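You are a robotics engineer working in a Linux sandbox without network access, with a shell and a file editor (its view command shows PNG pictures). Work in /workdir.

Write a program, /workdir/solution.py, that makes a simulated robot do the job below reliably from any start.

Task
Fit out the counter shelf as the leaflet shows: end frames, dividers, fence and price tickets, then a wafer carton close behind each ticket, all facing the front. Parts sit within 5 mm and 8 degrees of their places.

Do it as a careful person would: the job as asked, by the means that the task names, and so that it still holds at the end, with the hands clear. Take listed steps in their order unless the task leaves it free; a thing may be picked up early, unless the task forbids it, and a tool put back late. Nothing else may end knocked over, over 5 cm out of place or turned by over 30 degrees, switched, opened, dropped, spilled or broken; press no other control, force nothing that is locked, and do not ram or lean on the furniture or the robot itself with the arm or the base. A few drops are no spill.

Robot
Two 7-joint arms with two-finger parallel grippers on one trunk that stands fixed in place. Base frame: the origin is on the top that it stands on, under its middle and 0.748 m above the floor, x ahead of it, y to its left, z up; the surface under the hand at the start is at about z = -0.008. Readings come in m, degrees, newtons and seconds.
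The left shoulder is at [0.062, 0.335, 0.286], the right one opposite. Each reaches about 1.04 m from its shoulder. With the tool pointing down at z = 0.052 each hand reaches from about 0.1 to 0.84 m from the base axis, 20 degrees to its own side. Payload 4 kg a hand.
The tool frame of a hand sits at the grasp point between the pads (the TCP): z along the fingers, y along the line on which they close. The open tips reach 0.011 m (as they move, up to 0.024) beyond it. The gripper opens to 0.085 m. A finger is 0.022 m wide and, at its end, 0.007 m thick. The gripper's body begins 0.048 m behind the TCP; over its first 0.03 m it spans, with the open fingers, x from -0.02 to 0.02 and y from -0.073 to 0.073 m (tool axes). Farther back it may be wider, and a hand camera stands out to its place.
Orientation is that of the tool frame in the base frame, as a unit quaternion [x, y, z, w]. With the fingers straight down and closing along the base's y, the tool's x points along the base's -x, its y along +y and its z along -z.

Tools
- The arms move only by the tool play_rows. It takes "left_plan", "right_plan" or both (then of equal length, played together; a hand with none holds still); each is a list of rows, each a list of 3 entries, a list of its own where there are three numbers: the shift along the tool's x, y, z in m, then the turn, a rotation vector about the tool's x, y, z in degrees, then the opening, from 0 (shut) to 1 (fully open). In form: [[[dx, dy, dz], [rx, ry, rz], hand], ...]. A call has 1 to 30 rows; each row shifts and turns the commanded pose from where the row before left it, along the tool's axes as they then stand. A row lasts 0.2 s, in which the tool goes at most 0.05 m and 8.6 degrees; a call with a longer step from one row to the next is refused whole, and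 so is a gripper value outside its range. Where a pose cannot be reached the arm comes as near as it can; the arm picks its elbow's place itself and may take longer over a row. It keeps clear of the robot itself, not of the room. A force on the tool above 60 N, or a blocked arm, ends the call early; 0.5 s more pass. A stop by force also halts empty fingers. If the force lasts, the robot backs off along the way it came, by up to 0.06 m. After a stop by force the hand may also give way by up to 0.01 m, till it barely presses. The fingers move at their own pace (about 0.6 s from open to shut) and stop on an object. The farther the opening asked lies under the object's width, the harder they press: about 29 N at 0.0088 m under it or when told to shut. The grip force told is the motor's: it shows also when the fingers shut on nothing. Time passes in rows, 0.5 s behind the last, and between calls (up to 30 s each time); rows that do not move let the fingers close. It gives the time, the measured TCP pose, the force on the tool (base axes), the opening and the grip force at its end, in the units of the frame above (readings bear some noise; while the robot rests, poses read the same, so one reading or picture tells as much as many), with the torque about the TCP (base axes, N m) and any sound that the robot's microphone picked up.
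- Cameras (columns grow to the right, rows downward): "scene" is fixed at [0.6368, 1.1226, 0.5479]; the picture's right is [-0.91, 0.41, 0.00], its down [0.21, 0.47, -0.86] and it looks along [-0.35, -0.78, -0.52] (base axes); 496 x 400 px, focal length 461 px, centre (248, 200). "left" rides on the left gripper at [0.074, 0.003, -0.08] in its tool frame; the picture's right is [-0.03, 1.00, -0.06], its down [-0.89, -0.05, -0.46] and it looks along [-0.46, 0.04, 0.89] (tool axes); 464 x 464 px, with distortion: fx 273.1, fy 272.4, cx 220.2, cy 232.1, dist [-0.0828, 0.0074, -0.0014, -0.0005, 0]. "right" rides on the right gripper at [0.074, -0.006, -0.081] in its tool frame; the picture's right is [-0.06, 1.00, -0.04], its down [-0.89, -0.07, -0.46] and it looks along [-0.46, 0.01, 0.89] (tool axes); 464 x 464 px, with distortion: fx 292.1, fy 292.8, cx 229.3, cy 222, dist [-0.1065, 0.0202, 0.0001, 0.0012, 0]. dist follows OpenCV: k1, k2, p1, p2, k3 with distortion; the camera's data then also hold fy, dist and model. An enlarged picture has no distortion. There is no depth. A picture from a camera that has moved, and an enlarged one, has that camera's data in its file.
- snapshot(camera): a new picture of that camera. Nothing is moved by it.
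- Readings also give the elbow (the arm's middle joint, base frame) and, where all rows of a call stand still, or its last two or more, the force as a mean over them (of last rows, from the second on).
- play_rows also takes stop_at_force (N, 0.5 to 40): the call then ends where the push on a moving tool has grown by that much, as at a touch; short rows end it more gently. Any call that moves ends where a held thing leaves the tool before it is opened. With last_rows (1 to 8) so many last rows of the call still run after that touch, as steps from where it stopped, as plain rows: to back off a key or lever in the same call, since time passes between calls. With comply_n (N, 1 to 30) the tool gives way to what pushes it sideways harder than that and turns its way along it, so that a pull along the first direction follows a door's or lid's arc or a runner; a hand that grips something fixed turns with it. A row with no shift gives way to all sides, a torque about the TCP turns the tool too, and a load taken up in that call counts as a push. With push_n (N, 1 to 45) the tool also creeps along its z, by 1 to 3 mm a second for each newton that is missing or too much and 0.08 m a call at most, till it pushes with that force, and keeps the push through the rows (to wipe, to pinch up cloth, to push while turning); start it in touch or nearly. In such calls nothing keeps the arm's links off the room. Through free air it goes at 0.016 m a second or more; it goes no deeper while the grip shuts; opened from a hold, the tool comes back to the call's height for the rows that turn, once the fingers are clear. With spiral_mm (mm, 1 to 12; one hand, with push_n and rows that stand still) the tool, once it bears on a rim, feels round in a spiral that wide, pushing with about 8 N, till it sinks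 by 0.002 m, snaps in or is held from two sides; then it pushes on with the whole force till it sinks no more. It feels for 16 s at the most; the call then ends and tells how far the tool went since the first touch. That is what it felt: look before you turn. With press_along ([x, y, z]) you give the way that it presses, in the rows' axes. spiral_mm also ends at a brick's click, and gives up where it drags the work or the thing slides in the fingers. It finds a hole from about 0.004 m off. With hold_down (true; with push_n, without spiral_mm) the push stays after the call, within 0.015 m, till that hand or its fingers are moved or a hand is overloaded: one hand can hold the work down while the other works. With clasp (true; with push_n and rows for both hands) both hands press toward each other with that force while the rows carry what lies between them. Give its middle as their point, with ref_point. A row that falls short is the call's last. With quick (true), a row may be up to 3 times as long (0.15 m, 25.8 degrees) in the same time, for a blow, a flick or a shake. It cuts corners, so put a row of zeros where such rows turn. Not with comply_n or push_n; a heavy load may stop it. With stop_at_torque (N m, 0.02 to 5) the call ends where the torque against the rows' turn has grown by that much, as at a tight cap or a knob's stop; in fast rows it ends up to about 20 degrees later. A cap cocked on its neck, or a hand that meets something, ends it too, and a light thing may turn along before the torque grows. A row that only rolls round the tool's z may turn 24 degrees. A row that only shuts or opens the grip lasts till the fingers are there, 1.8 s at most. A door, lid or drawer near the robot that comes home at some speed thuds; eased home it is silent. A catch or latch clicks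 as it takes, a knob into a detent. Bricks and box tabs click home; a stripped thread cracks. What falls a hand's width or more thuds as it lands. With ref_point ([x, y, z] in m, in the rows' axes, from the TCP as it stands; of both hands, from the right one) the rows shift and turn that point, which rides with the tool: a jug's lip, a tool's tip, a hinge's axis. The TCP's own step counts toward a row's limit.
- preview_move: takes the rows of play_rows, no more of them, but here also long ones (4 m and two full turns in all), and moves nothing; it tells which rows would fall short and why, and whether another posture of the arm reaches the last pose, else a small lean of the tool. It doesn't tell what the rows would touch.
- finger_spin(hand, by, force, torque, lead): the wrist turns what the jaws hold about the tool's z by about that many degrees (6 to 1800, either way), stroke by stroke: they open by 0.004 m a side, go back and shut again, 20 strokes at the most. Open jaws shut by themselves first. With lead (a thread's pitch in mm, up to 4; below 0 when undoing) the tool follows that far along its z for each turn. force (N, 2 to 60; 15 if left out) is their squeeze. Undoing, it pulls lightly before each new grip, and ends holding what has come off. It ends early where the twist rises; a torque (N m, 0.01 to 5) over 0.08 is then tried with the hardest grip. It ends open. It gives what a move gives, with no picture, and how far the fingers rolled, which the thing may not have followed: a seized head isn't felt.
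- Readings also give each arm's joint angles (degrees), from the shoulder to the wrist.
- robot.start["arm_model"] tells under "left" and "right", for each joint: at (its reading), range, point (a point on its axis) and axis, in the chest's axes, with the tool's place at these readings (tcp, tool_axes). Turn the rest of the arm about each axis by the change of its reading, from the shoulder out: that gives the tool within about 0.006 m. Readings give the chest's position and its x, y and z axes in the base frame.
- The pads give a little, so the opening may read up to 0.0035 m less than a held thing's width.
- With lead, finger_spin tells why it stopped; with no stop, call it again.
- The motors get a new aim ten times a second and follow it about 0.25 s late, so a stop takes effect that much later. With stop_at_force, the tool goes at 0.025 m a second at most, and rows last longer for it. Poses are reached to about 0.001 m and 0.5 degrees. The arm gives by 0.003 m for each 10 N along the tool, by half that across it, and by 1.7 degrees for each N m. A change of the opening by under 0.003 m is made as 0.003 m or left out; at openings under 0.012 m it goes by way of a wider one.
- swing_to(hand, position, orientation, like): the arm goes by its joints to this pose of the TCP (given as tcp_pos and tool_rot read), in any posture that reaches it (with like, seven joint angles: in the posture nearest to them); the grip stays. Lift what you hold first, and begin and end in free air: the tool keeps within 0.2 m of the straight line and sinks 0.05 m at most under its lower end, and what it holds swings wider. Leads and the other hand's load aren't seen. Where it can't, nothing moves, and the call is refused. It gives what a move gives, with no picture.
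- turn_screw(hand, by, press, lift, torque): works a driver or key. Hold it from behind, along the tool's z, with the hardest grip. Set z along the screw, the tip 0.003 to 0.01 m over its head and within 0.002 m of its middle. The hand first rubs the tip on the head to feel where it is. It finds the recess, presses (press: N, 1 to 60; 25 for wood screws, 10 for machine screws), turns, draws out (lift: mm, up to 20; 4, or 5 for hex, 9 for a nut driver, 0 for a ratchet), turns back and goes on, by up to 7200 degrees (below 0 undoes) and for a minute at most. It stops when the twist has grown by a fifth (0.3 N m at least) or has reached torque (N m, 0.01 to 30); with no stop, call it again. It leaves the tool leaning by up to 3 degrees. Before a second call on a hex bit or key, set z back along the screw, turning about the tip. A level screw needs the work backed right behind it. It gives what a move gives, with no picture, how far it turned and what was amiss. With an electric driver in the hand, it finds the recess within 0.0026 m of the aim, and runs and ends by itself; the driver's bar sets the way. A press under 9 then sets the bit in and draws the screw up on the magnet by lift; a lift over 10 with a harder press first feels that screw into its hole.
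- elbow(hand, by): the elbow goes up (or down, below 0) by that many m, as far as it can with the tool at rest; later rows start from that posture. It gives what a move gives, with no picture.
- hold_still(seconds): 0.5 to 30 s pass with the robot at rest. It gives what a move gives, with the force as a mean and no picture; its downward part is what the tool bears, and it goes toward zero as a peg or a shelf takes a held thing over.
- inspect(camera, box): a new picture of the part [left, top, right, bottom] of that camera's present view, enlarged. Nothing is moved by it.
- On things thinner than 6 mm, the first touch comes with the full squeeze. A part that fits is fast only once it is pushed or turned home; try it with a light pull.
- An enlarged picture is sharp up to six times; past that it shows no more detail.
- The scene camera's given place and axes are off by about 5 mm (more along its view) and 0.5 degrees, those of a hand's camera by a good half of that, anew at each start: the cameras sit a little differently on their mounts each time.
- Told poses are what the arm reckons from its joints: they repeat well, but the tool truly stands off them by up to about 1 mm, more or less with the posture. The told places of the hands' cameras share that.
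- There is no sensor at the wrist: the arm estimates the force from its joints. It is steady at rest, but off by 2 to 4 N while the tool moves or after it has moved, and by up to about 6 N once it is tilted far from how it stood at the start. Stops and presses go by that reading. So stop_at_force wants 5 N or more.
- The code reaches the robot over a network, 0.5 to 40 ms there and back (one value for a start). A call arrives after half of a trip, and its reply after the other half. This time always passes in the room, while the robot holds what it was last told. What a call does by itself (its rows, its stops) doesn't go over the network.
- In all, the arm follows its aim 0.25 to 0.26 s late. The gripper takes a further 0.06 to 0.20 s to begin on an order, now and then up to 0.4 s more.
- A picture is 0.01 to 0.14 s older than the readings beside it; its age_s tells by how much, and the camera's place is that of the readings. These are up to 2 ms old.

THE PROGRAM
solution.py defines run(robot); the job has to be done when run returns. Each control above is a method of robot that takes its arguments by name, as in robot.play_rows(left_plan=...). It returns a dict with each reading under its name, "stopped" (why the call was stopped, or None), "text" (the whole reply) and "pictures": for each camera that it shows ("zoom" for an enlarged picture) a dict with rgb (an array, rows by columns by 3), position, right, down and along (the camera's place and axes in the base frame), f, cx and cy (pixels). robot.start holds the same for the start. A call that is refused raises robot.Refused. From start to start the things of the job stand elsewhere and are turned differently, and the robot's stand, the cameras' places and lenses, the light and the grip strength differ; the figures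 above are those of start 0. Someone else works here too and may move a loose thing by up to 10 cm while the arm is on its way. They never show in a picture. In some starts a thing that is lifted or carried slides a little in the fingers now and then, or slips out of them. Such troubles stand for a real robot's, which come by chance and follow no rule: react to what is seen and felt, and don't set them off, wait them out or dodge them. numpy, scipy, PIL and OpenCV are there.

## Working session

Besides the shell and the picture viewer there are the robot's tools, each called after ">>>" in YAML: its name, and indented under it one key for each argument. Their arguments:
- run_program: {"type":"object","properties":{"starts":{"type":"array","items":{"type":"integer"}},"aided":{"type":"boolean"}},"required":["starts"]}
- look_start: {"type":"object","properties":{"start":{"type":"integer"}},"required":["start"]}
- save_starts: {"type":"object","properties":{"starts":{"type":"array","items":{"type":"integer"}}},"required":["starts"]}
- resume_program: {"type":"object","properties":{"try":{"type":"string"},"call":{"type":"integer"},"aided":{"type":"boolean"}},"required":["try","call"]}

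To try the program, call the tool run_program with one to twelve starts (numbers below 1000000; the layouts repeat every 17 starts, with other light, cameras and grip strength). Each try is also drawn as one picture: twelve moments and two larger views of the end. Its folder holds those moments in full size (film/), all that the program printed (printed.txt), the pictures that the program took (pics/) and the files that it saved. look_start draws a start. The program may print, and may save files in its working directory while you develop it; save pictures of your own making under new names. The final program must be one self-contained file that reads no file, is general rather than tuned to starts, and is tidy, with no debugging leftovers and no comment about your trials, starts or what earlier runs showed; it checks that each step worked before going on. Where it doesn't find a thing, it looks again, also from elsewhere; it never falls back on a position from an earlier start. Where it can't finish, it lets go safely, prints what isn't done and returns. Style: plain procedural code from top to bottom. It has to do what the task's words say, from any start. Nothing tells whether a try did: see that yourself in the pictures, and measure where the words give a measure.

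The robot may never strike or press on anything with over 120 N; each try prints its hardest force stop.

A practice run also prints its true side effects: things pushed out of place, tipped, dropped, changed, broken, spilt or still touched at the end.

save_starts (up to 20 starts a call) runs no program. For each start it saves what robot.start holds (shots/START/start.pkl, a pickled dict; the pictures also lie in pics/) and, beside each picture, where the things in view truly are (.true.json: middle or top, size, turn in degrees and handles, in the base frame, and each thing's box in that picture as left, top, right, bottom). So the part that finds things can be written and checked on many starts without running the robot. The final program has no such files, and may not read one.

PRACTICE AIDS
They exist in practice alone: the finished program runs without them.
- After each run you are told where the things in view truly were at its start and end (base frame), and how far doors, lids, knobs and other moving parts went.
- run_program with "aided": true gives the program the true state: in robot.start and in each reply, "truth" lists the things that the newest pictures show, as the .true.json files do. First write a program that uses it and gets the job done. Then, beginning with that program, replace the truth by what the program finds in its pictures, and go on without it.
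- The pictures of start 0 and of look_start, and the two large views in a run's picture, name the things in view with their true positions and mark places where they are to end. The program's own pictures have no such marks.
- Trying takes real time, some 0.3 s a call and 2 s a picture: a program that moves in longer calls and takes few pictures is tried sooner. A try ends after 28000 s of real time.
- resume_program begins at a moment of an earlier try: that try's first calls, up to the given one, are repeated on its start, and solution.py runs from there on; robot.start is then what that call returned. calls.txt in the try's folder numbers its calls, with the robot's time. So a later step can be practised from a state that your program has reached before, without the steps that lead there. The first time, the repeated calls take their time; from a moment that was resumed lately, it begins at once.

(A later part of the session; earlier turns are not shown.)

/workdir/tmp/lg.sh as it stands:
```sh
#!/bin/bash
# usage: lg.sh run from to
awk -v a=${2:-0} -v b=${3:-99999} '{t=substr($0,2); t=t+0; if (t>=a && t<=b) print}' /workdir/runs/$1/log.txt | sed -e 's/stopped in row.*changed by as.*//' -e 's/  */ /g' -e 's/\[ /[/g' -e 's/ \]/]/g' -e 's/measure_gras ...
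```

```bash
cd /workdir; cat src/p7*.py
```

```text
# ---------------------------------------------------------------- handling the parts

def is_gripped(hand, grasp):
    return grip_force(hand) > 0.7 and max(grasp["width"] - 0.004, 0.0012) < grip_width(hand) < grasp["width"] + 0.002


def is_held(part):
    """Whether the part is still in the fingers. The gentle grip on a carton may be too faint to tell; then look."""
    return is_gripped(part["hand"], part["grip"]) or (part["kind"] == "carton" and measure_grasp(part, own_view(part)))


def close_gently(hand, width):
    """A carton is crushed from a millimetre under its width on, so creep up on that."""
    opening = width - 0.0006
    while opening > width - 0.004:
        set_opening(hand, opening + 0.005)
        set_opening(hand, opening)
        if grip_force(hand) > 1.6:
            return
        opening -= 0.0002 if grip_force(hand) > 0.3 else 0.0004


def let_go(hand, grasp):
    """Open the fingers a little and draw them back."""
    set_opening(hand, min(grasp["opening"], grasp["width"] + 0.01))
    feel_toward(hand, tool_pose(hand) @ shift(z=-grasp["depth"] - 0.02), force=10)


def loosened(part):
    """The tool's pose from which the held part can be lifted, out of its seat or from among other things.

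    Legs that lean in their holes would jam and lift the block, so they are set plumb.
    """
    tool, pose = tool_pose(part["hand"]), pose_of(part)
    lean = np.degrees(np.arcsin(np.clip(pose[2, 1], -1, 1)))
    if abs(lean) < 12:
        return about(pose @ shift(z=0.008), turn("x", -lean if part["kind"] in BARS and stands_upright(pose) else 0)) @ tool
    points, solids = carry(tool, load_points(part["hand"])), scenery()

    def room(*ends):
        return [min(gap(points + step, solids), 0.005) for step in beads(*ends, 0.005)]

    def merit(aside):
        return min(room(aside + 0.01 * UP, aside + 0.12 * UP)) + np.mean(room(aside / 3, aside)) - 0.05 * length(aside[:2])

    asides = [carry(turn("z", angle), step) for angle in range(0, 360, 45) for step in ((0.012, 0, 0.008), (0.035, 0, 0.02))]
    return shift(*max([0.012 * UP] + (asides if merit(0.012 * UP) < 0.008 else []), key=merit)) @ tool


def drag(part):
    """Set the finger tips on a part that has fallen awkwardly, and draw it to another spot."""
    for _, hand, press, goal in ranked_drags(part)[:6]:
        tool = part["pose"] @ press["tool"]
        get_ready(hand)
        set_opening(hand, 0)
        way = way_to(hand, stand_off(tool, press), [tool, goal @ press["tool"]])
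        if way:
            move(hand, *way)
            if not feel_toward(hand, shift(z=0.006) @ tool, force=5):
                feel_toward(hand, shift(z=-0.008) @ tool, force=5)
            feel_toward(hand, shift(z=-0.0015) @ tool_pose(hand), force=12)
            feel_toward(hand, goal @ inverse(part["pose"]) @ tool_pose(hand), force=12)
            part["pose"] = goal
            let_go(hand, press)
            return


def approach(part):
    """Bring a hand to just short of the part. Returns the hand and its grasp.

    A fallen part is tried once even if it leaves the fingers too little room, and twice otherwise. Then it is
    drawn to another spot, once the cartons that wait beside it are out of the way.
    """
    onward, loose = routes(part)[2], not part["hand"] and not at_home(part)
    fallen = loose and not stands_upright(part["pose"])
    for least_room in (0.002, -0.001)[:2 - fallen * part["tries"]]:
        for _, hand, grasp in ranked_grasps(part, onward, least_room):
            tool = pose_of(part) @ grasp["tool"]
            if not part["hand"]:
                get_ready(hand)
            set_opening(hand, grasp["opening"])
            way = way_to(hand, stand_off(tool, grasp), [tool])
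            part["failures"].append((hand, tool))
            if way:
                part["tries"] += fallen
                move(hand, *way)
                rest()
                return hand, grasp
    part["tries"] = 0
    neighbours = [other for other in world["parts"] if other["waiting"] and not part["waiting"] and not is_placed(other)]
    for carton in neighbours:
        install(carton)
        carton["waiting"] = is_placed(carton)
    if loose and not neighbours and np.isfinite(onward).any():
        drag(part)
    raise Trouble("no hand could get at it")


def take(part):
    """Pick the part up, or take it out of the other hand."""
    hand, grasp = approach(part)
    giver, tool = part["hand"], pose_of(part) @ grasp["tool"]
    pose, handle = pose_of(part), pose_of(part) @ grasp["handle"]
    lean = 0.7 if grasp["depth"] and part["kind"] != "carton" else 0
    leeway = (0.003, 0.004, 0.0007, lean, lean / 2, 0.15 / size_of(part["kind"])[0])
    seen_at, match, seen = polish(part, pose, [look(hand, frame_points(part, pose))], leeway, handle, rounds=4)
    if match > 0.55 and length((inverse(handle) @ seen_at @ grasp["handle"])[:2, 3] / (0.008, 0.005)) < 1:
        tool = seen_at @ grasp["tool"]
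    elif seen > 0.2 and not giver and not part.pop("looked again", False):
        part["failures"].pop()
        part["looked again"] = True
        raise Trouble("it is not where it was")

    tip_travel = tip_reach(grasp["width"]) - tip_reach(grasp["opening"])
    beyond = 0 if grasp["depth"] else PINCH_DEPTH + tip_travel
    shortfall = feel_toward(hand, tool @ shift(z=beyond))
    if shortfall < beyond + 0.002:
        if shortfall > 0:
            move(hand, tool_pose(hand) @ shift(z=(0 if grasp["depth"] else 0.0008) - tip_travel))
        if part["kind"] == "carton":
            close_gently(hand, grasp["width"])
        else:
            set_opening(hand, max(grasp["width"] - 0.009, 0))
    if not is_gripped(hand, grasp):
        let_go(hand, grasp)
        raise Trouble("the fingers did not get hold of it")

    given_by = part["grip"]
    x, _, z = (inverse(tool) @ tool_pose(hand))[:3, 3]
    part.update(hand=hand, grip=grasp, grasp=grasp["tool"] @ shift(x, 0, z))
    if giver:
        let_go(giver, given_by)
    else:
        gripped_at = tool_pose(hand)
        feel_toward(hand, loosened(part))
        if feel_toward(hand, shift(z=0.028) @ tool_pose(hand), force=15) > 0.002 or not is_gripped(hand, grasp):
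            feel_toward(hand, gripped_at)
            part["hand"] = None
            let_go(hand, grasp)
            raise Trouble("it does not come along")
    part["failures"].pop()
    part["tries"] = 0


def watch(part, points, earlier=()):
    """The earlier pictures of the held part and, if the free hand gets a view, one more from another side."""
    closing = tool_pose(part["hand"])[:3, 1]
    directions = np.array([from_above(azimuth, slant) for azimuth in range(0, 360, 15) for slant in (5, 25, 45, 58)])
    suitable = np.abs(directions @ closing) > 0.6
    for view in earlier:
        suitable &= directions @ unit(camera_pose(view)[:3, 3] - points.mean(0)) < 0.85
    try:
        return [*earlier, look_at(OTHER[part["hand"]], points, directions[suitable], 0.27, part=part)]
    except Trouble:
        return [*earlier]


def own_view(part):
    """A picture from the holding hand, if that shows enough of the part to measure it by."""
    return [look(part["hand"])] if part["kind"] == "carton" else []


def measure_grasp(part, views, leeway=(0.006, 0.0004, 0.01, 0.4, 4, 0.3), swings=(0,)):
    """See how the part sits in the fingers now, where it may have swung by about so much. Returns whether the pictures tell."""
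    tool = tool_pose(part["hand"])
    pads = tool @ shift(z=0.012)
    fits = [polish(part, about(pads, turn("y", swing)) @ pose_of(part), views, leeway, pads) for swing in swings]
    pose, match, seen = max(fits, key=lambda fit: (fit[1] + 0.08 * (fit is fits[len(fits) // 2])) * (fit[2] > 0.15))
    if match > 0.6 and seen > 0.15:
        part["grasp"] = inverse(pose) @ tool
    return match > 0.6 and seen > 0.15


def revise_grip(part, views):
    """Take note if the held part has swung round, or its prints show it the other way round. Returns whether so."""
    part["grasp"] = inverse(read_prints(part, pose_of(part), views, half_turns())) @ tool_pose(part["hand"])
    turned = angle_between(part["grasp"], part["grip"]["tool"]) > 12
    if turned:
        part["grip"] = dict(part["grip"], tool=part["grasp"])
    return turned


def way_down(part, pose):
    """Poses of the part from just above all that is near down to this one, keeping off a leaning end frame."""
    points, solids = part_body(part["kind"])[1], scenery(without=part)

    def room(x, z):
        return gap(carry(pose @ shift(x, 0, z), points), solids)

    top = 0.016 + next((z for z in np.arange(0.02, 0.15, 0.004) if room(0, z) > 0.011), 0.15)
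    aside = max((0, -0.003, 0.003), key=lambda x: min(room(x, 0.08), 0.006))
    steps = [(aside, top), (aside, 0.085), (0, 0.07)] if aside else [(0, top)]
    return [pose @ shift(x, 0, z) for x, z in steps] + [pose]


def lowest_hold(part, pose):
    """How far above this pose the part has to be let go, if the fingers would meet something farther down."""
    points = carry(pose @ part["grasp"], hand_body(part["grip"]["opening"])[1])
    solids = scenery(without=part)
    return next((z for z in np.arange(0, 0.012, 0.001) if gap(points + z * UP, solids) > 0.003), 0)


def present(part, pose):
    """Carry the held part to above this pose, and let the free hand see how it sits in the fingers."""
    hand, watcher = part["hand"], OTHER[part["hand"]]
    park(watcher)
    travel(hand, way_down(part, pose)[0] @ part["grasp"], [pose @ part["grasp"]])
    set_opening(watcher, FULL_OPENING)
    points = frame_points(part, pose_of(part), pose)
    views = watch(part, points)
    if views and not measure_grasp(part, views + own_view(part)):
        views = watch(part, points, views)
        if not measure_grasp(part, views, (0.01, 0.002, 0.012, 4, 12, 1), range(-90, 91, 30)):
            raise Trouble("it cannot be made out in the fingers")
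    if revise_grip(part, views):
        raise Trouble("it sits another way round in the fingers")


def lower(part, poses, slack):
    """Feel along these poses with the held part. Returns whether its foot gets within slack of the last one's height."""
    hand, foot = part["hand"], corners(size_of(part["kind"]))[:4] if part["kind"] == "carton" else np.zeros((1, 3))
    for pose in poses:
        if feel_toward(hand, pose @ part["grasp"]):
            break
    views = [look(OTHER[hand], frame_points(part, pose_of(part))), *own_view(part)]
    if not measure_grasp(part, views, (0.002, 0.0002, 0.008, 0.2, 3, 0.2)):
        measure_grasp(part, views, (0.004, 0.0002, 0.008, 0.2, 12, 0.2))
    if angle_between(poses[-1], pose_of(part)) > 7:
        feel_toward(hand, shift(z=0.03) @ tool_pose(hand), force=15)
        raise Trouble("it has swung round in the fingers")
    return carry(pose_of(part), foot)[:, 2].max() < poses[-1][2, 3] + slack


def probes(part, pose):
    """Level shifts at which to try the seat. A carton goes away from the corner that a rim has pushed up."""
    if part["kind"] == "carton":
        aside = 0.0
        for _ in range(4):
            yield shift(aside)
            aside -= np.copysign(0.002, (inverse(pose) @ pose_of(part))[2, 0])
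    else:
        square, diagonal = (90, 270, 0, 180), (45, 225, 135, 315)
        for radius, angles in ((0, (0, 0)), (0.0015, square), (0.0025, diagonal), (0.0033, square)):
            yield from (shift(*carry(turn("z", angle), (radius, 0, 0))) for angle in angles)


def seat(part, pose):
    """Lower the held part to this pose; where it meets a rim, probe round about until it goes in.

    A carton would slide in its gentle grip unfelt, so it is also looked at just under the rims.
    """
    hand, height, way = part["hand"], lowest_hold(part, pose), way_down(part, pose)
    above = (way[0] - pose)[2, 3]
    for probe in probes(part, pose):
        steps = [each for each in way[:-1] if (each - pose)[2, 3] < above + 0.001] or [shift(z=above) @ pose]
        stages = [(steps + [shift(z=height) @ pose], max(0.003, 0.008 - height))]
        if part["kind"] == "carton":
            stages = [(steps + [scaled(z=0.015) @ pose], 0.002), ([shift(z=height) @ pose], 0.005)]
        if all(lower(part, [each @ probe for each in poses], slack) for poses, slack in stages):
            return
        feel_toward(hand, shift(z=0.008) @ tool_pose(hand), force=15)
        above = (pose_of(part) - pose)[2, 3]
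    follow_shelf([], OTHER[hand])
    raise Trouble("it does not go in")


def set_down(part, pose):
    """Bring the held part to this pose on the shelf, let go of it and see that it stands there."""
    hand, place = part["hand"], inverse(world["shelf"]) @ pose
    part["failures"].append((hand, pose @ part["grip"]["tool"]))
    present(part, pose)
    if follow_shelf([look(each) for each in HANDS], OTHER[hand]) > 0.006:
        raise Trouble("the shelf has been moved")
    pose = world["shelf"] @ place
    if not in_reach(hand, [pose @ part["grasp"]]):
        park(OTHER[hand])
    seat(part, pose)
    if follow_shelf([look(each) for each in HANDS], OTHER[hand]) > 0.006:
        raise Trouble("the shelf has been moved")
    part["failures"].pop()
    part.update(hand=None, pose=pose, doubtful=True)
    let_go(hand, part["grip"])
    seen_at, match, seen = fit_standing(part, pose, [look(each, frame_points(part, pose)) for each in HANDS])
    if match > 0.6 and seen > 0.15 and lies_near(part, seen_at, pose):
        part.update(pose=seen_at, doubtful=is_unread(part))


def hand_over(part, pose):
    """Hold the part out at this pose for the other hand to take."""
    giver, taker = part["hand"], OTHER[part["hand"]]
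    part["failures"].append((giver, pose @ part["grip"]["tool"]))
    park(taker)
    travel(giver, pose @ part["grip"]["tool"])
    set_opening(taker, FULL_OPENING)
    points, away = frame_points(part, pose_of(part)), tool_pose(giver)[:3, 2]
    azimuth = np.degrees(np.arctan2(away[1], away[0]))
    views = [look_at(taker, points, from_above(azimuth + side, slant), 0.22, part=part)
             for side, slant in ((0, 10), (-60, 45), (60, 45))]
    if not measure_grasp(part, views, (0.008, 0.002, 0.008, 12, 12, 3), range(-90, 91, 30)):
        raise Trouble("it cannot be made out in the fingers")
    revise_grip(part, views)
    take(part)


def pass_on(part):
    """Bring the held part one step nearer to its place."""
    row, grip = HANDS.index(part["hand"]), part["grip"]
    poses, rest_of_way, onward = routes(part)
    costs = rest_of_way + [awkwardness(part, pose, [grip])[row, 0] for pose in poses]
    meeting = exchange(part, part["hand"], grip, onward) if costs.min() > HAND_OVER else None
    if meeting is not None:
        hand_over(part, meeting)
    elif np.isfinite(costs.min()):
        set_down(part, poses[costs.argmin()])
    else:
        lay_aside(part)


def lay_aside(part):
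    """Bring the held part back to where it was picked up, lower it until it touches, and let go."""
    hand = part["hand"]
    x, y, _ = middle_of(part["kind"], part["pose"])[:3, 3]
    goals = [shift(z=0.04) @ part["pose"] @ part["grasp"]]
    goals += [hand_pose(x, y, world["counter"] + 0.25, heading) for heading in range(45, 360, 90)]
    with contextlib.suppress(Trouble):
        ways = (way_to(hand, goal) for goal in goals if goal[2, 2] < -0.55 and posture(hand, goal))
        move(hand, *next(filter(None, ways), []))
        lowest = carry(tool_pose(hand), load_points(hand))[:, 2].min()
        feel_toward(hand, plumb(hand, tool_pose(hand)[2, 3] - lowest), force=5)
    part.update(pose=pose_of(part), hand=None, doubtful=True)
    let_go(hand, part["grip"])


# ---------------------------------------------------------------- the job

def lies_near(part, pose, wanted):
    """Whether the part is where it is wanted. A seat keeps its part nearer than the pictures can tell."""
    miss = inverse(middle_of(part["kind"], wanted)) @ middle_of(part["kind"], pose)
    slack = 0.8 if part["kind"] == "carton" and not part["waiting"] else 1.2
    return length(miss[:3, 3]) < slack * 0.005 and length(rotation_vector(miss)) < slack * 8


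def is_placed(part):
    return (not (part["lost"] or part["hand"] or part["doubtful"])
            and any(lies_near(part, part["pose"], goal) for goal in goal_poses(part)))


def install(part):
    """Work on one part until it is seen in its place, whatever happens to it on the way."""
    troubles = 0
    for _ in range(30):
        if part["hand"] and not is_held(part):
            print(f"The {name_of(part)} slipped out of the fingers.")
            part.update(pose=pose_of(part), hand=None, lost=True)
        if is_placed(part) or troubles > (2 if part["lost"] else 6):
            break
        step = search_for if part["lost"] else pass_on if part["hand"] else examine if part["doubtful"] else take
        try:
            step(part)
        except (Trouble, world["robot"].Refused) as trouble:
            print(f"The {name_of(part)}: {trouble}.")
            troubles += not part["hand"] or is_gripped(part["hand"], part["grip"])
            part["doubtful"] = True
    if part["hand"]:
        attempt(lay_aside, part)


def attempt(step, *arguments, times=1):
    """Try a step until it works, so many times at most."""
    for _ in range(times):
        try:
            step(*arguments)
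            return
        except (Trouble, world["robot"].Refused) as trouble:
            print(f"Held up: {trouble}.")


def carton_rows():
    """The direction along the insert that leads away from its tickets, and its cartons in that order."""
    cartons = [part for part in world["parts"] if part["kind"] == "carton" and part["home"] is not None]
    if len(cartons) < 2:
        raise Trouble("the delivery insert cannot be made out")
    home = cartons[0]["home"]
    along = home[:3, 1] * np.sign(home[:3, 1] @ world["shelf"][:3, 1])
    return along, sorted(cartons, key=lambda part: part["home"][:3, 3] @ along)


def slide_insert(drawn_out):
    """Pinch the web between the two emptied carton slots and slide the insert till it is drawn out this far."""
    along, cartons = carton_rows()
    a, b = (part["home"][:3, 3] for part in cartons[-2:])
    across = (b - a) * np.sign(np.cross(b - a, along)[2])
    web = shift(*(a + b)[:2] / 2, world["counter"]) @ turn("z", np.degrees(np.arctan2(across[1], across[0])))
    web = web @ scaled(y=-CARTON_ROWS_APART, z=SUPPLY_TOP)
    grasp = {"width": world["scale"] * WEB_WIDTH, "opening": 0.046, "depth": 0.009}
    tool = web @ hand_pose(0, 0, -grasp["depth"], -90, 9) @ shift(z=-tip_reach(grasp["width"]))
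    slide = shift(*(drawn_out - world["insert drawn out"]) * web[:3, 1])

    get_ready("right")
    rise("right")
    set_opening("right", grasp["opening"])
    travel("right", shift(z=0.03) @ tool, [tool, slide @ tool])
    for probe in (0, 0.004, -0.004, 0.008, -0.008):
        aim = shift(*probe * web[:3, 1]) @ tool
        move("right", shift(z=0.02) @ aim, step=0.01)
        if feel_toward("right", aim) < 0.004:
            set_opening("right", grasp["width"] - 0.003)
            break
    gripped_at = tool_pose("right")
    if is_gripped("right", grasp):
        feel_toward("right", slide @ gripped_at, force=15)
    change = tool_pose("right") @ inverse(gripped_at)
    world["insert drawn out"] += (tool_pose("right") - gripped_at)[:3, 3] @ web[:3, 1]
    for part in world["parts"]:
        if part["supply"] == "insert" and part["home"] is not None:
            part.update(pose=change @ part["pose"] if at_home(part) else part["pose"], home=change @ part["home"])
    let_go("right", grasp)
    if abs(drawn_out - world["insert drawn out"]) > 0.015:
        survey("insert")
        raise Trouble("the delivery insert did not slide")


def uncover_tickets():
    """Make room for the hands at the tickets, which stand between a row of cartons and the left arm's column.

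    That row waits at the back of the shelf for its turn, and the insert is drawn away from the column.
    """
    for carton in filter(at_home, carton_rows()[1][:-2]):
        carton["waiting"] = True
        install(carton)
    if any(map(at_home, carton_rows()[1][:-2])):
        raise Trouble("the cartons are still in the way")
    slide_insert(0.09)
    survey("insert")


def review():
    """Look the whole shelf over, and doubt every part that is not seen in its place."""
    park("right")
    area = carry(world["shelf"] @ scaled(y=0.025), corners(world["scale"] * np.array([0.32, 0.17, 0.15]), 0.04))
    sides = ((-120, 35), (180, 30), (0, 0), (30, 25))
    views = look_from("left", area, [from_above(yaw_of(world["shelf"]) + azimuth, slant) for azimuth, slant in sides], 0.33)
    follow_shelf(views, "left")
    for part in filter(is_placed, world["parts"]):
        part["pose"], match, seen = fit_standing(part, part["pose"], views)
        part["doubtful"] = (match < 0.6 and seen > 0.1) or not is_placed(part)


def carry_out(kind):
    """Do one step of the leaflet. Returns whether all its parts are in place."""
    parts = [part for part in world["parts"] if part["kind"] == kind]
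    if kind == "ticket" and any(map(at_home, parts)):
        attempt(uncover_tickets, times=3)
    for part in parts:
        part["waiting"] = False
        install(part)
    if world["insert drawn out"] > 0.015:
        attempt(slide_insert, 0, times=3)
    return all(map(is_placed, parts))


def fit_out():
    """Go through the steps. One that fails holds up the later ones, except in the last round."""
    attempt(measure_shelf, times=4)
    if not world["parts"]:
        return
    for supply in ("insert", "block"):
        attempt(survey, supply, times=2)
    for last_round in (False, False, True):
        for kind in STEPS:
            if not carry_out(kind) and not last_round:
                break
        attempt(review)
        if all(map(is_placed, world["parts"])):
            return


def run(robot):
    begin(robot)
    fit_out()
    for hand in reversed(HANDS):
        attempt(park, hand)
    undone = [name_of(part) for part in world["parts"] or list_parts() if not is_placed(part)]
    print("Not done: " + ", ".join(undone) + "." if undone else "The shelf is fitted out.")
```

```bash
cd /workdir; bash tmp/lg.sh 035_start2025 700 1000; ls runs/035_start2025 | grep -v '^v'; cat src/x15.py
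```

```text
[705.8 v117] surveyed []
[705.8 v117] take purple ticket 
[721.3 v118] fit take m 1.00 s 1.00 [0.6 0.3 -0.] [0.2 -0. 0.1] TRUE [-0.2 -0.1 1.] yaw 0 tilt 0/1
[728.9 v118] took right [47. -10. 1.] depth 0.017 w 0.0029/0.0028 30.4
[728.9 v118] set_down purple ticket right [111. -51. 8.]
[741.3 v119] fit mg m 1.00 s 0.54 [-0.2 0.1 0.8] [0. -0.2 -0.] TRUE [0.3 -0.3 0.5] yaw 0 tilt 0/0
[741.3 v121] drift [2, 2] None
[745.4 v122] fit mg m 1.00 s 0.21 [0. -0. -0.3] [-0. -0.1 0.] TRUE [0.3 -0.4 0.8] yaw 0 tilt 0/0
[745.4 v124] drift [2, 1] None
[749.1 v126] fit fs:set_down m 0.91 s 0.85 [0. -0.7 0.4] [-0.2 0.3 0.1] TRUE [0.3 0.1 0.9] yaw 0 tilt 0/0
[749.1 v126] take green ticket 
[765.2 v127] fit take m 1.00 s 1.00 [-0.3 -0.1 -0.1] [-0.1 0. -0.] TRUE [-0. -0.5 1.3] yaw 0 tilt 0/0
[772.5 v127] took right [-133. -20. 0.] depth 0.013 w 0.0029/0.0028 30.7
[772.5 v127] set_down green ticket right [37. -51. 8.]
[781.5 v127] INJECT drop at row 14 of 34 [154. -31. 152.]
[782.8 v127] PRINT The green ticket: dropped.
[782.8 v127] PRINT The green ticket slipped out of the fingers.
[782.8 v127] search_for green ticket 
[816.9 v133] fit fs:search_for m 0.00 s 0.98 [0.3 4.4 0.4] [-5.1 0. 0.] TRUE [-1. -47.3 -3.6] yaw 0 tilt 0/5
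[816.9 v133] fit fs:search_for m 0.00 s 0.73 [2.4 -2.3 -0.1] [1.9 0.1 0.7] TRUE [71.7 0.7 1.4] yaw 0 tilt 0/2
[816.9 v133] examine green ticket 
[846.4 v136] fit examine m 1.00 s 0.96 [0.6 -0.9 -0.5] [-1.6 -1.7 0.1] TRUE [-0. -0.2 0.5] yaw 0 tilt 0/0
[846.4 v136] fit fs:examine m 0.98 s 0.87 [-0.1 0.2 -3.5] [0.7 -0.1 0.2] TRUE [0.1 -0.4 0.4] yaw 0 tilt 0/1
[846.4 v136] take green ticket 
[856.8 v136] stop left approach short [-1.5 0.3 -29.] F [2.6, -0.4, 4.0] stopped in row 22 (left hand): the force on the tool passed its limit 
[856.8 v136] PRINT The green ticket: the left hand did not arrive (stopped in row 22 (left hand): the force on the tool passed its limit at 112 N (the readings are from a
[856.8 v136] examine green ticket 
[880.3 v139] fit examine m 0.98 s 0.96 [-0.3 -0.4 -0.2] [-1.1 0.6 -0.] TRUE [0.5 0. 0.6] yaw 0 tilt 0/1
[880.3 v139] fit fs:examine m 0.99 s 0.95 [0.3 0.1 -3.3] [0.1 -0. -0.] TRUE [0.1 -0.2 0.1] yaw 0 tilt 0/0
[880.3 v139] take green ticket 
[891.9 v139] stop left approach short [-2.1 0. -28.7] F [2.6, -2.1, 2.4] stopped in row 22 (left hand): the force on the tool passed its limit 
[891.9 v139] PRINT The green ticket: the left hand did not arrive (stopped in row 22 (left hand): the force on the tool passed its limit at 137 N (the readings are from a
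[891.9 v139] examine green ticket 
[915.3 v142] fit examine m 0.89 s 0.94 [0.2 -0. 0.3] [-0. -0.4 -0.2] TRUE [-0.1 -0.2 -0.1] yaw 0 tilt 0/0
[915.3 v142] fit fs:examine m 0.89 s 0.94 [-0. -0.1 -3.] [-0. -0.5 -0.3] TRUE [0. -0.1 -0.1] yaw 0 tilt 0/1
[915.3 v142] take green ticket 
[934.1 v143] fit take m 1.00 s 1.00 [0.5 -0. -0.] [0. 0. 0.1] TRUE [-0.5 -0.1 -0.1] yaw 0 tilt 0/1
[941.8 v143] took right [-40. -1. 0.] depth 0.017 w 0.0029/0.0028 30.7
[941.8 v143] hand_over green ticket right [153. 50. 193.]
[979.7 v146] fit mg m 0.54 s 0.63 [1.7 -0.3 22.7] [-2.8 1. 0.2] TRUE [5.5 0.1 6.6] yaw 0 tilt 44/46
[979.7 v146] fit mg m 0.47 s 0.65 [11.9 0.1 13.7] [-1.9 9.3 -1.4] TRUE [-2.6 -0.2 4.1] yaw 2 tilt 44/24
[979.7 v146] fit mg m 0.86 s 0.49 [5.3 0.5 7.5] [0.3 -27.7 -0.9] TRUE [1.2 -0.4 -0.8] yaw 1 tilt 44/43
[979.7 v146] fit mg m 0.89 s 0.50 [-1.7 0. 0.3] [0.1 1.1 0.3] TRUE [0.3 0.1 -0.8] yaw 0 tilt 44/44
[979.7 v146] fit mg m 0.88 s 0.50 [-11.7 -0. -2.4] [0.5 31. 0.1] TRUE [-0.2 0.1 -1.] yaw 0 tilt 44/44
[979.7 v146] fit mg m 0.23 s 0.62 [-23.4 -2.6 -4.2] [12.7 -8.6 -14.9] TRUE [-0.1 3.5 3.5] yaw 143 tilt 44/115
[979.7 v146] fit mg m 0.45 s 0.28 [2.8 1.1 3.6] [-1.7 0.6 0.6] TRUE [-33.9 -0.8 4.2] yaw -178 tilt 44/134
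[979.7 v146] take green ticket right
calls.txt
cwd.txt
end.pk
endtruth.pk
film
film.png
log.txt
moves.txt
pics
printed.txt
solution.py

import os as _os
_S=int(_os.getcwd().split('start')[-1]); _R=np.random.default_rng(_S)
def print(*a): log('PRINT',*a)
_DROPS.update({i:[_R.uniform(0.1,1.0)] for i in (5+_R.integers(4),_R.choice([0,1,3,9,10,11,12,13]))}); _LIMIT=2800
```

```bash
cd /workdir; awk -v a=846 -v b=895 '{t=substr($0,2)+0; if (t>=a && t<=b) print}' runs/035_start2025/moves.txt | cut -c1-330; cat src/dev.py; cat tmp/v3.py
```

```text
[851.7 v136] l [[0.362, 0.283, 0.23, 90.0, -0.162, -0.0], [0.362, 0.283, 0.23, 90.0, -0.162, -0.0]] miss [ 0.  0. -0.] q [50.6, 5.5, 45.9, 117.7, -4.5, 58.5, -92.5] model (99, 24) w 0.0156 0.2 F [0.4, -1.7, -0.5] None []
[856.8 v136] l [[0.362, 0.283, 0.23, 90.0, -0.162, -0.0], [0.247, 0.262, 0.166, -39.382, 9.899, 0.693], [0.247, 0.262, 0.106, -39.382, 9.899, 0.693]] miss [ -3.7  -1.1 -28.7] q [51.5, 10.4, 30.5, 136.6, -1.3, 43.4, 19.3] model (-10, 30) w 0.0156 0.5 F [2.6, -0.4, 4.0] stopped in row 22 (left hand): the force on the tool passed i
[858.1 v136] l [[0.249, 0.262, 0.196, -39.414, 9.829, 1.237]] miss [0.5 0.1 1.1] q [53.4, 1.0, 29.5, 130.3, 3.6, 58.0, 13.2] model (-12, 1) w 0.0156 0.0 F [1.4, -2.6, -1.7] None []
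[859.8 v136] l [[0.249, 0.262, 0.194, -39.397, 9.644, 1.06], [0.249, 0.262, 0.194, -39.397, 9.644, 1.06]] miss [0.  0.  0.2] q [53.4, 1.2, 29.5, 130.2, 3.6, 58.0, 13.3] model (-12, 1) w 0.0852 0.2 F [1.6, -2.5, -1.8] None []
[865.4 v136] l [[0.249, 0.262, 0.194, -39.404, 9.79, 1.129], [0.23, 0.147, 0.229, 180.0, -0.0, -0.0], [0.23, 0.147, 0.229, 180.0, -0.0, -0.0]] miss [-0.5 -0.1 -0.2] q [67.6, -2.8, 20.5, 124.8, 0.9, 58.0, 132.2] model (-133, 12) w 0.0852 0.1 F [1.7, -2.5, -0.4] None []
[868.8 v137] l [[0.231, 0.147, 0.23, -179.77, -0.344, 0.114], [0.328, 0.261, 0.265, 180.0, -0.0, -0.0], [0.328, 0.261, 0.265, 180.0, -0.0, -0.0]] miss [ 0.6  0.3 -0.4] q [59.6, -3.4, 44.0, 117.2, 2.4, 65.2, 163.3] model (-166, 20) w 0.0852 0.1 F [-0.4, -2.2, -0.9] None []
[879.3 v138] l [[0.327, 0.261, 0.266, 180.0, -0.0, 0.229], [0.361, 0.281, 0.229, 90.0, -0.0, -0.0], [0.361, 0.281, 0.229, 90.0, -0.0, -0.0]] miss [-0.1 -0.7 -0.2] q [59.1, 6.3, 55.5, 118.0, -6.0, 58.7, -90.7] model (99, 34) w 0.0852 0.1 F [0.4, 0.5, -3.6] None []
[886.8 v139] l [[0.361, 0.281, 0.23, 90.0, -0.081, 0.081], [0.361, 0.281, 0.23, 90.0, -0.081, 0.081]] miss [0. 0. 0.] q [59.1, 6.3, 55.5, 118.0, -6.0, 58.7, -90.6] model (99, 34) w 0.016 0.1 F [0.5, 0.8, -3.5] None []
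[891.9 v139] l [[0.361, 0.281, 0.23, 90.0, -0.081, 0.081], [0.248, 0.263, 0.167, -39.436, 9.975, 0.07], [0.248, 0.263, 0.107, -39.436, 9.975, 0.07]] miss [ -3.3  -1.4 -28.5] q [57.4, 11.0, 38.4, 136.8, -3.6, 43.4, 23.2] model (-11, 40) w 0.016 0.2 F [2.6, -2.1, 2.4] stopped in row 22 (left hand): the force on the tool passed its
[893.2 v139] l [[0.25, 0.263, 0.196, -39.5, 9.857, 0.974]] miss [-1.  -0.3 -0.3] q [60.5, 0.7, 37.5, 130.3, 3.6, 58.2, 14.1] model (-13, 1) w 0.016 0.0 F [2.6, -1.3, -1.1] None []
[894.7 v139] l [[0.25, 0.264, 0.196, -39.378, 9.567, 0.845], [0.25, 0.264, 0.196, -39.378, 9.567, 0.845]] miss [ 0.  -0.1  0.2] q [60.5, 0.8, 37.5, 130.3, 3.5, 58.2, 14.2] model (-13, 1) w 0.0852 0.0 F [2.5, -1.2, -1.0] None []


# ---- development wrapper
import pickle as _pk, time as _tm, traceback as _tb, copy as _cp, sys as _sys, builtins as _bi
np.set_printoptions(precision=4,suppress=True,linewidth=170)
_n=[0]; _truth={}; _LIMIT=1900
class _Proxy:
    def __init__(s,r): s._r=r; s.start=r.start; s.Refused=r.Refused
    def __getattr__(s,k):
        f=getattr(s._r,k)
        def g(**a):
            out=f(**a)
            if k in('snapshot','inspect') and out.get('truth'):
                t=out['truth']; _truth['things']=t['things'] if isinstance(t,dict) else t
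            if k=='swing_to':
                with open('moves.txt','a') as fh: _bi.print('[%5.1f] SWING'%out['time'],a['hand'],world['readings'][a['hand']+'_joint angles'],out[a['hand']+'_joint angles'],out['stopped'],file=fh)
                if out['stopped']: log('   SWING stop',out['stopped'][:80])
            if k=='elbow': log('   ELBOW',a['hand'],world['readings'][a['hand']+'_elbow'],out[a['hand']+'_elbow'],(1000*np.subtract(out[a['hand']+'_tcp_pos'],world['readings'][a['hand']+'_tcp_pos'])).round(1),out['stopped'])
            return out
        return g
_look=look
def look(hand,points=None):
    v=_look(hand,points); _n[0]+=1
    w={k:x for k,x in world.items() if k not in('robot','lens','readings','memo')}
    w['readings']={k:x for k,x in world['readings'].items() if k not in('pictures','truth')}
    if 'lens' in world: w['lens']={h:dict(l,maps={},rgb=np.zeros((464,1,1),np.uint8)) for h,l in world['lens'].items()}
    _pk.dump((dict(v,maps={},truth=_truth.get('things')),w),open('v%03d.pk'%_n[0],'wb')); v['n']=_n[0]
    return v
def log(*a):
    with open('log.txt','a') as f: _bi.print('[%5.1f v%d]'%(world['readings']['time'],_n[0]),*a,file=f)
def print(*a):
    log('PRINT',*a); _bi.print(*a)
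_play=play
def play(hand,poses,step=0.035,**o):
    if world['readings']['time']>_LIMIT: raise RuntimeError('dev time limit')
    why=_play(hand,poses,step,**o); r=world['readings']
    if not poses: return why
    with open('moves.txt','a') as f:
        arm=posture(hand,tool_pose(hand))
        _bi.print('[%5.1f v%d]'%(r['time'],_n[0]),hand[0],[hand_numbers(p).round(3).tolist() for p in poses],'miss',((inverse(poses[-1])@tool_pose(hand))[:3,3]*1000).round(1),'q',r[hand+'_joint angles'],'model',arm and (round(arm[1]),round(1000*length(arm[0]-r[hand+'_elbow']))),'w',r[hand+'_grip_width'],r[hand+'_grip_force'],'F',r[hand+'_contact_force'],why and why[:90],[l for l in r['text'].split('\n') if 'heard' in l],file=f)
    heard=[l for l in r['text'].split('\n') if 'heard' in l]
    if why or heard: log('   stop',hand,_sys._getframe(2).f_code.co_name,'short',(1000*(poses[-1]-tool_pose(hand))[:3,3]).round(1),'F',r[hand+'_contact_force'],why and why[:70],*heard)
    return why
def in_reach(hand,poses):
    rows=rows_for(hand,steps_through(hand,poses,step=0.3,swing=50))
    try: t=world["robot"].preview_move(**{hand+"_plan":rows})["text"]
    except world["robot"].Refused as e: t='fall short REFUSED '+str(e)
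    if 'fall short' in t:
        with open('refused.txt','a') as f: _bi.print(_n[0],hand,len(rows),[hand_numbers(p).round(3).tolist() for p in [tool_pose(hand)]+list(poses)],t[:260].replace('\n',' '),file=f)
    return 'fall short' not in t
def _err(part,pose):
    m=middle_of(part['kind'],pose); c=[t for t in _truth.get('things',[]) if part['kind'] in t['name']]
    if not c: return ''
    t=min(c,key=lambda t:length(t['centre']-m[:3,3]))
    return 'TRUE %s yaw %d tilt %d/%d'%((1000*carry(inverse(m),t['centre'])).round(1),wrapped(t['yaw']-yaw_of(pose)),t['tilt'],np.degrees(np.arccos(np.clip(pose[2,2],-1,1))).round())
_polish=polish
def polish(part,pose,views,*a,**k):
    P,m,s=_polish(part,pose,views,*a,**k); fr=_sys._getframe(1); who=fr.f_code.co_name
    if who in('fit_standing','fit_lying'): who='f'+who[4]+':'+fr.f_back.f_code.co_name
    if who not in('detect','fs:survey'):
        d=inverse(middle_of(part['kind'],pose))@middle_of(part['kind'],P)
        log('   fit',who,name_of(part) if 'review' in who else '','m %.2f s %.2f'%(m,s),(1000*d[:3,3]).round(1),rotation_vector(d).round(1),_err(part,P))
    return P,m,s
_drift=shelf_drift
def shelf_drift(views):
    d=_drift(views); log('   drift',[len(find_rims(v,0.005)[0]) for v in views],None if d is None else ((1000*d[:2,3]).round(1),round(float(yaw_of(d)),2))); return d
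def _wrap(name):
    f=globals()[name]
    def g(part,*a):
        log(name,name_of(part),part['hand'] or '',*[(1000*carry(inverse(world['shelf']),p[:3,3])).round() for p in a]); f(part,*a)
        if name=='take': h=part['hand']; log('   took',h,hand_numbers(tool_pose(h))[3:].round(),'depth',part['grip']['depth'],'w %.4f/%.4f'%(grip_width(h),part['grip']['width']),world['readings'][h+'_grip_force'])
    globals()[name]=g
for _k in('take','set_down','hand_over','examine','search_for','lay_aside','drag'): _wrap(_k)
_sl=slide_insert
def slide_insert(d):
    log('slide',d); _sl(d); log('   slid',round(world['insert drawn out'],4))
_gone=shelf_is_gone
def shelf_is_gone(views):
    g=_gone(views)
    if g: log('   SHELF GONE',len(views))
    return g
_sv=survey
def survey(s):
    log('survey',s); _sv(s); log('   surveyed',[name_of(p) for p in world['parts'] if p['supply']==s and (p['lost'] or p['doubtful'])])
_co=close_gently
def close_gently(hand,width):
    t=world['readings']['time']; _co(hand,width)
    log('   closed in %.1f s, under %.1f, read %.1f, F %.1f'%(world['readings']['time']-t,1000*(width-world['opening'][hand]),1000*(width-grip_width(hand)),grip_force(hand)))
_lower=lower
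def lower(part,poses,slack):
    ok=_lower(part,poses,slack); d=inverse(poses[-1])@pose_of(part)
    if not ok: log('   rim',(1000*d[:3,3]).round(1),rotation_vector(d).round(1))
    return ok
_DROPS={}; _travel=travel
def travel(hand,goal,onward=()):
    part=held_by(hand); i=next((i for i,p in enumerate(world['parts']) if p is part),None)
    if _DROPS.get(i) and _sys._getframe(1).f_code.co_name=='present':
        f=_DROPS[i].pop(0); way=f is not None and way_to(hand,goal,onward)
        if way:
            steps=steps_through(hand,way,0.035); steps=steps+[steps[-1]]*2; k=min(int(f*(len(steps)-2)),27); rows=rows_for(hand,steps[:k+3])
            for r in rows[k:]: r[2]=(part['grip']['width']+0.004)/FULL_OPENING
            read(world['robot'].play_rows(**{hand+'_plan':rows})); log('INJECT drop at row',k,'of',len(steps),(1000*carry(inverse(world['shelf']),pose_of(part)[:3,3])).round())
            play(hand,[tool_pose(hand)]*2); raise Trouble('dropped')
    _travel(hand,goal,onward)
_run=run
def run(robot):
    import os; _bi.print(os.getcwd(),file=open('cwd.txt','w'))
    try: _run(_Proxy(robot))
    except Exception: log(_tb.format_exc()); _bi.print(_tb.format_exc()[-60:])
    _Proxy(robot).snapshot(camera='scene'); _pk.dump(_truth.get('things'),open('endtruth.pk','wb'))
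    log('END'); _pk.dump({k:world[k] for k in('shelf','scale','parts')},open('end.pk','wb'))
exec(open('/workdir/off.py').read())
ims=[]
for a in sys.argv[2:]:
    run,n=a.split(':'); run=run.replace('_','_start')
    v=ldv(run,int(n)); im=cv2.resize(v['rgb'][:,:,::-1].copy(),(380,380),interpolation=cv2.INTER_AREA); cv2.putText(im,a,(4,14),0,0.5,(0,255,255),1); ims.append(im)
mont(ims,int(sys.argv[1]))
```

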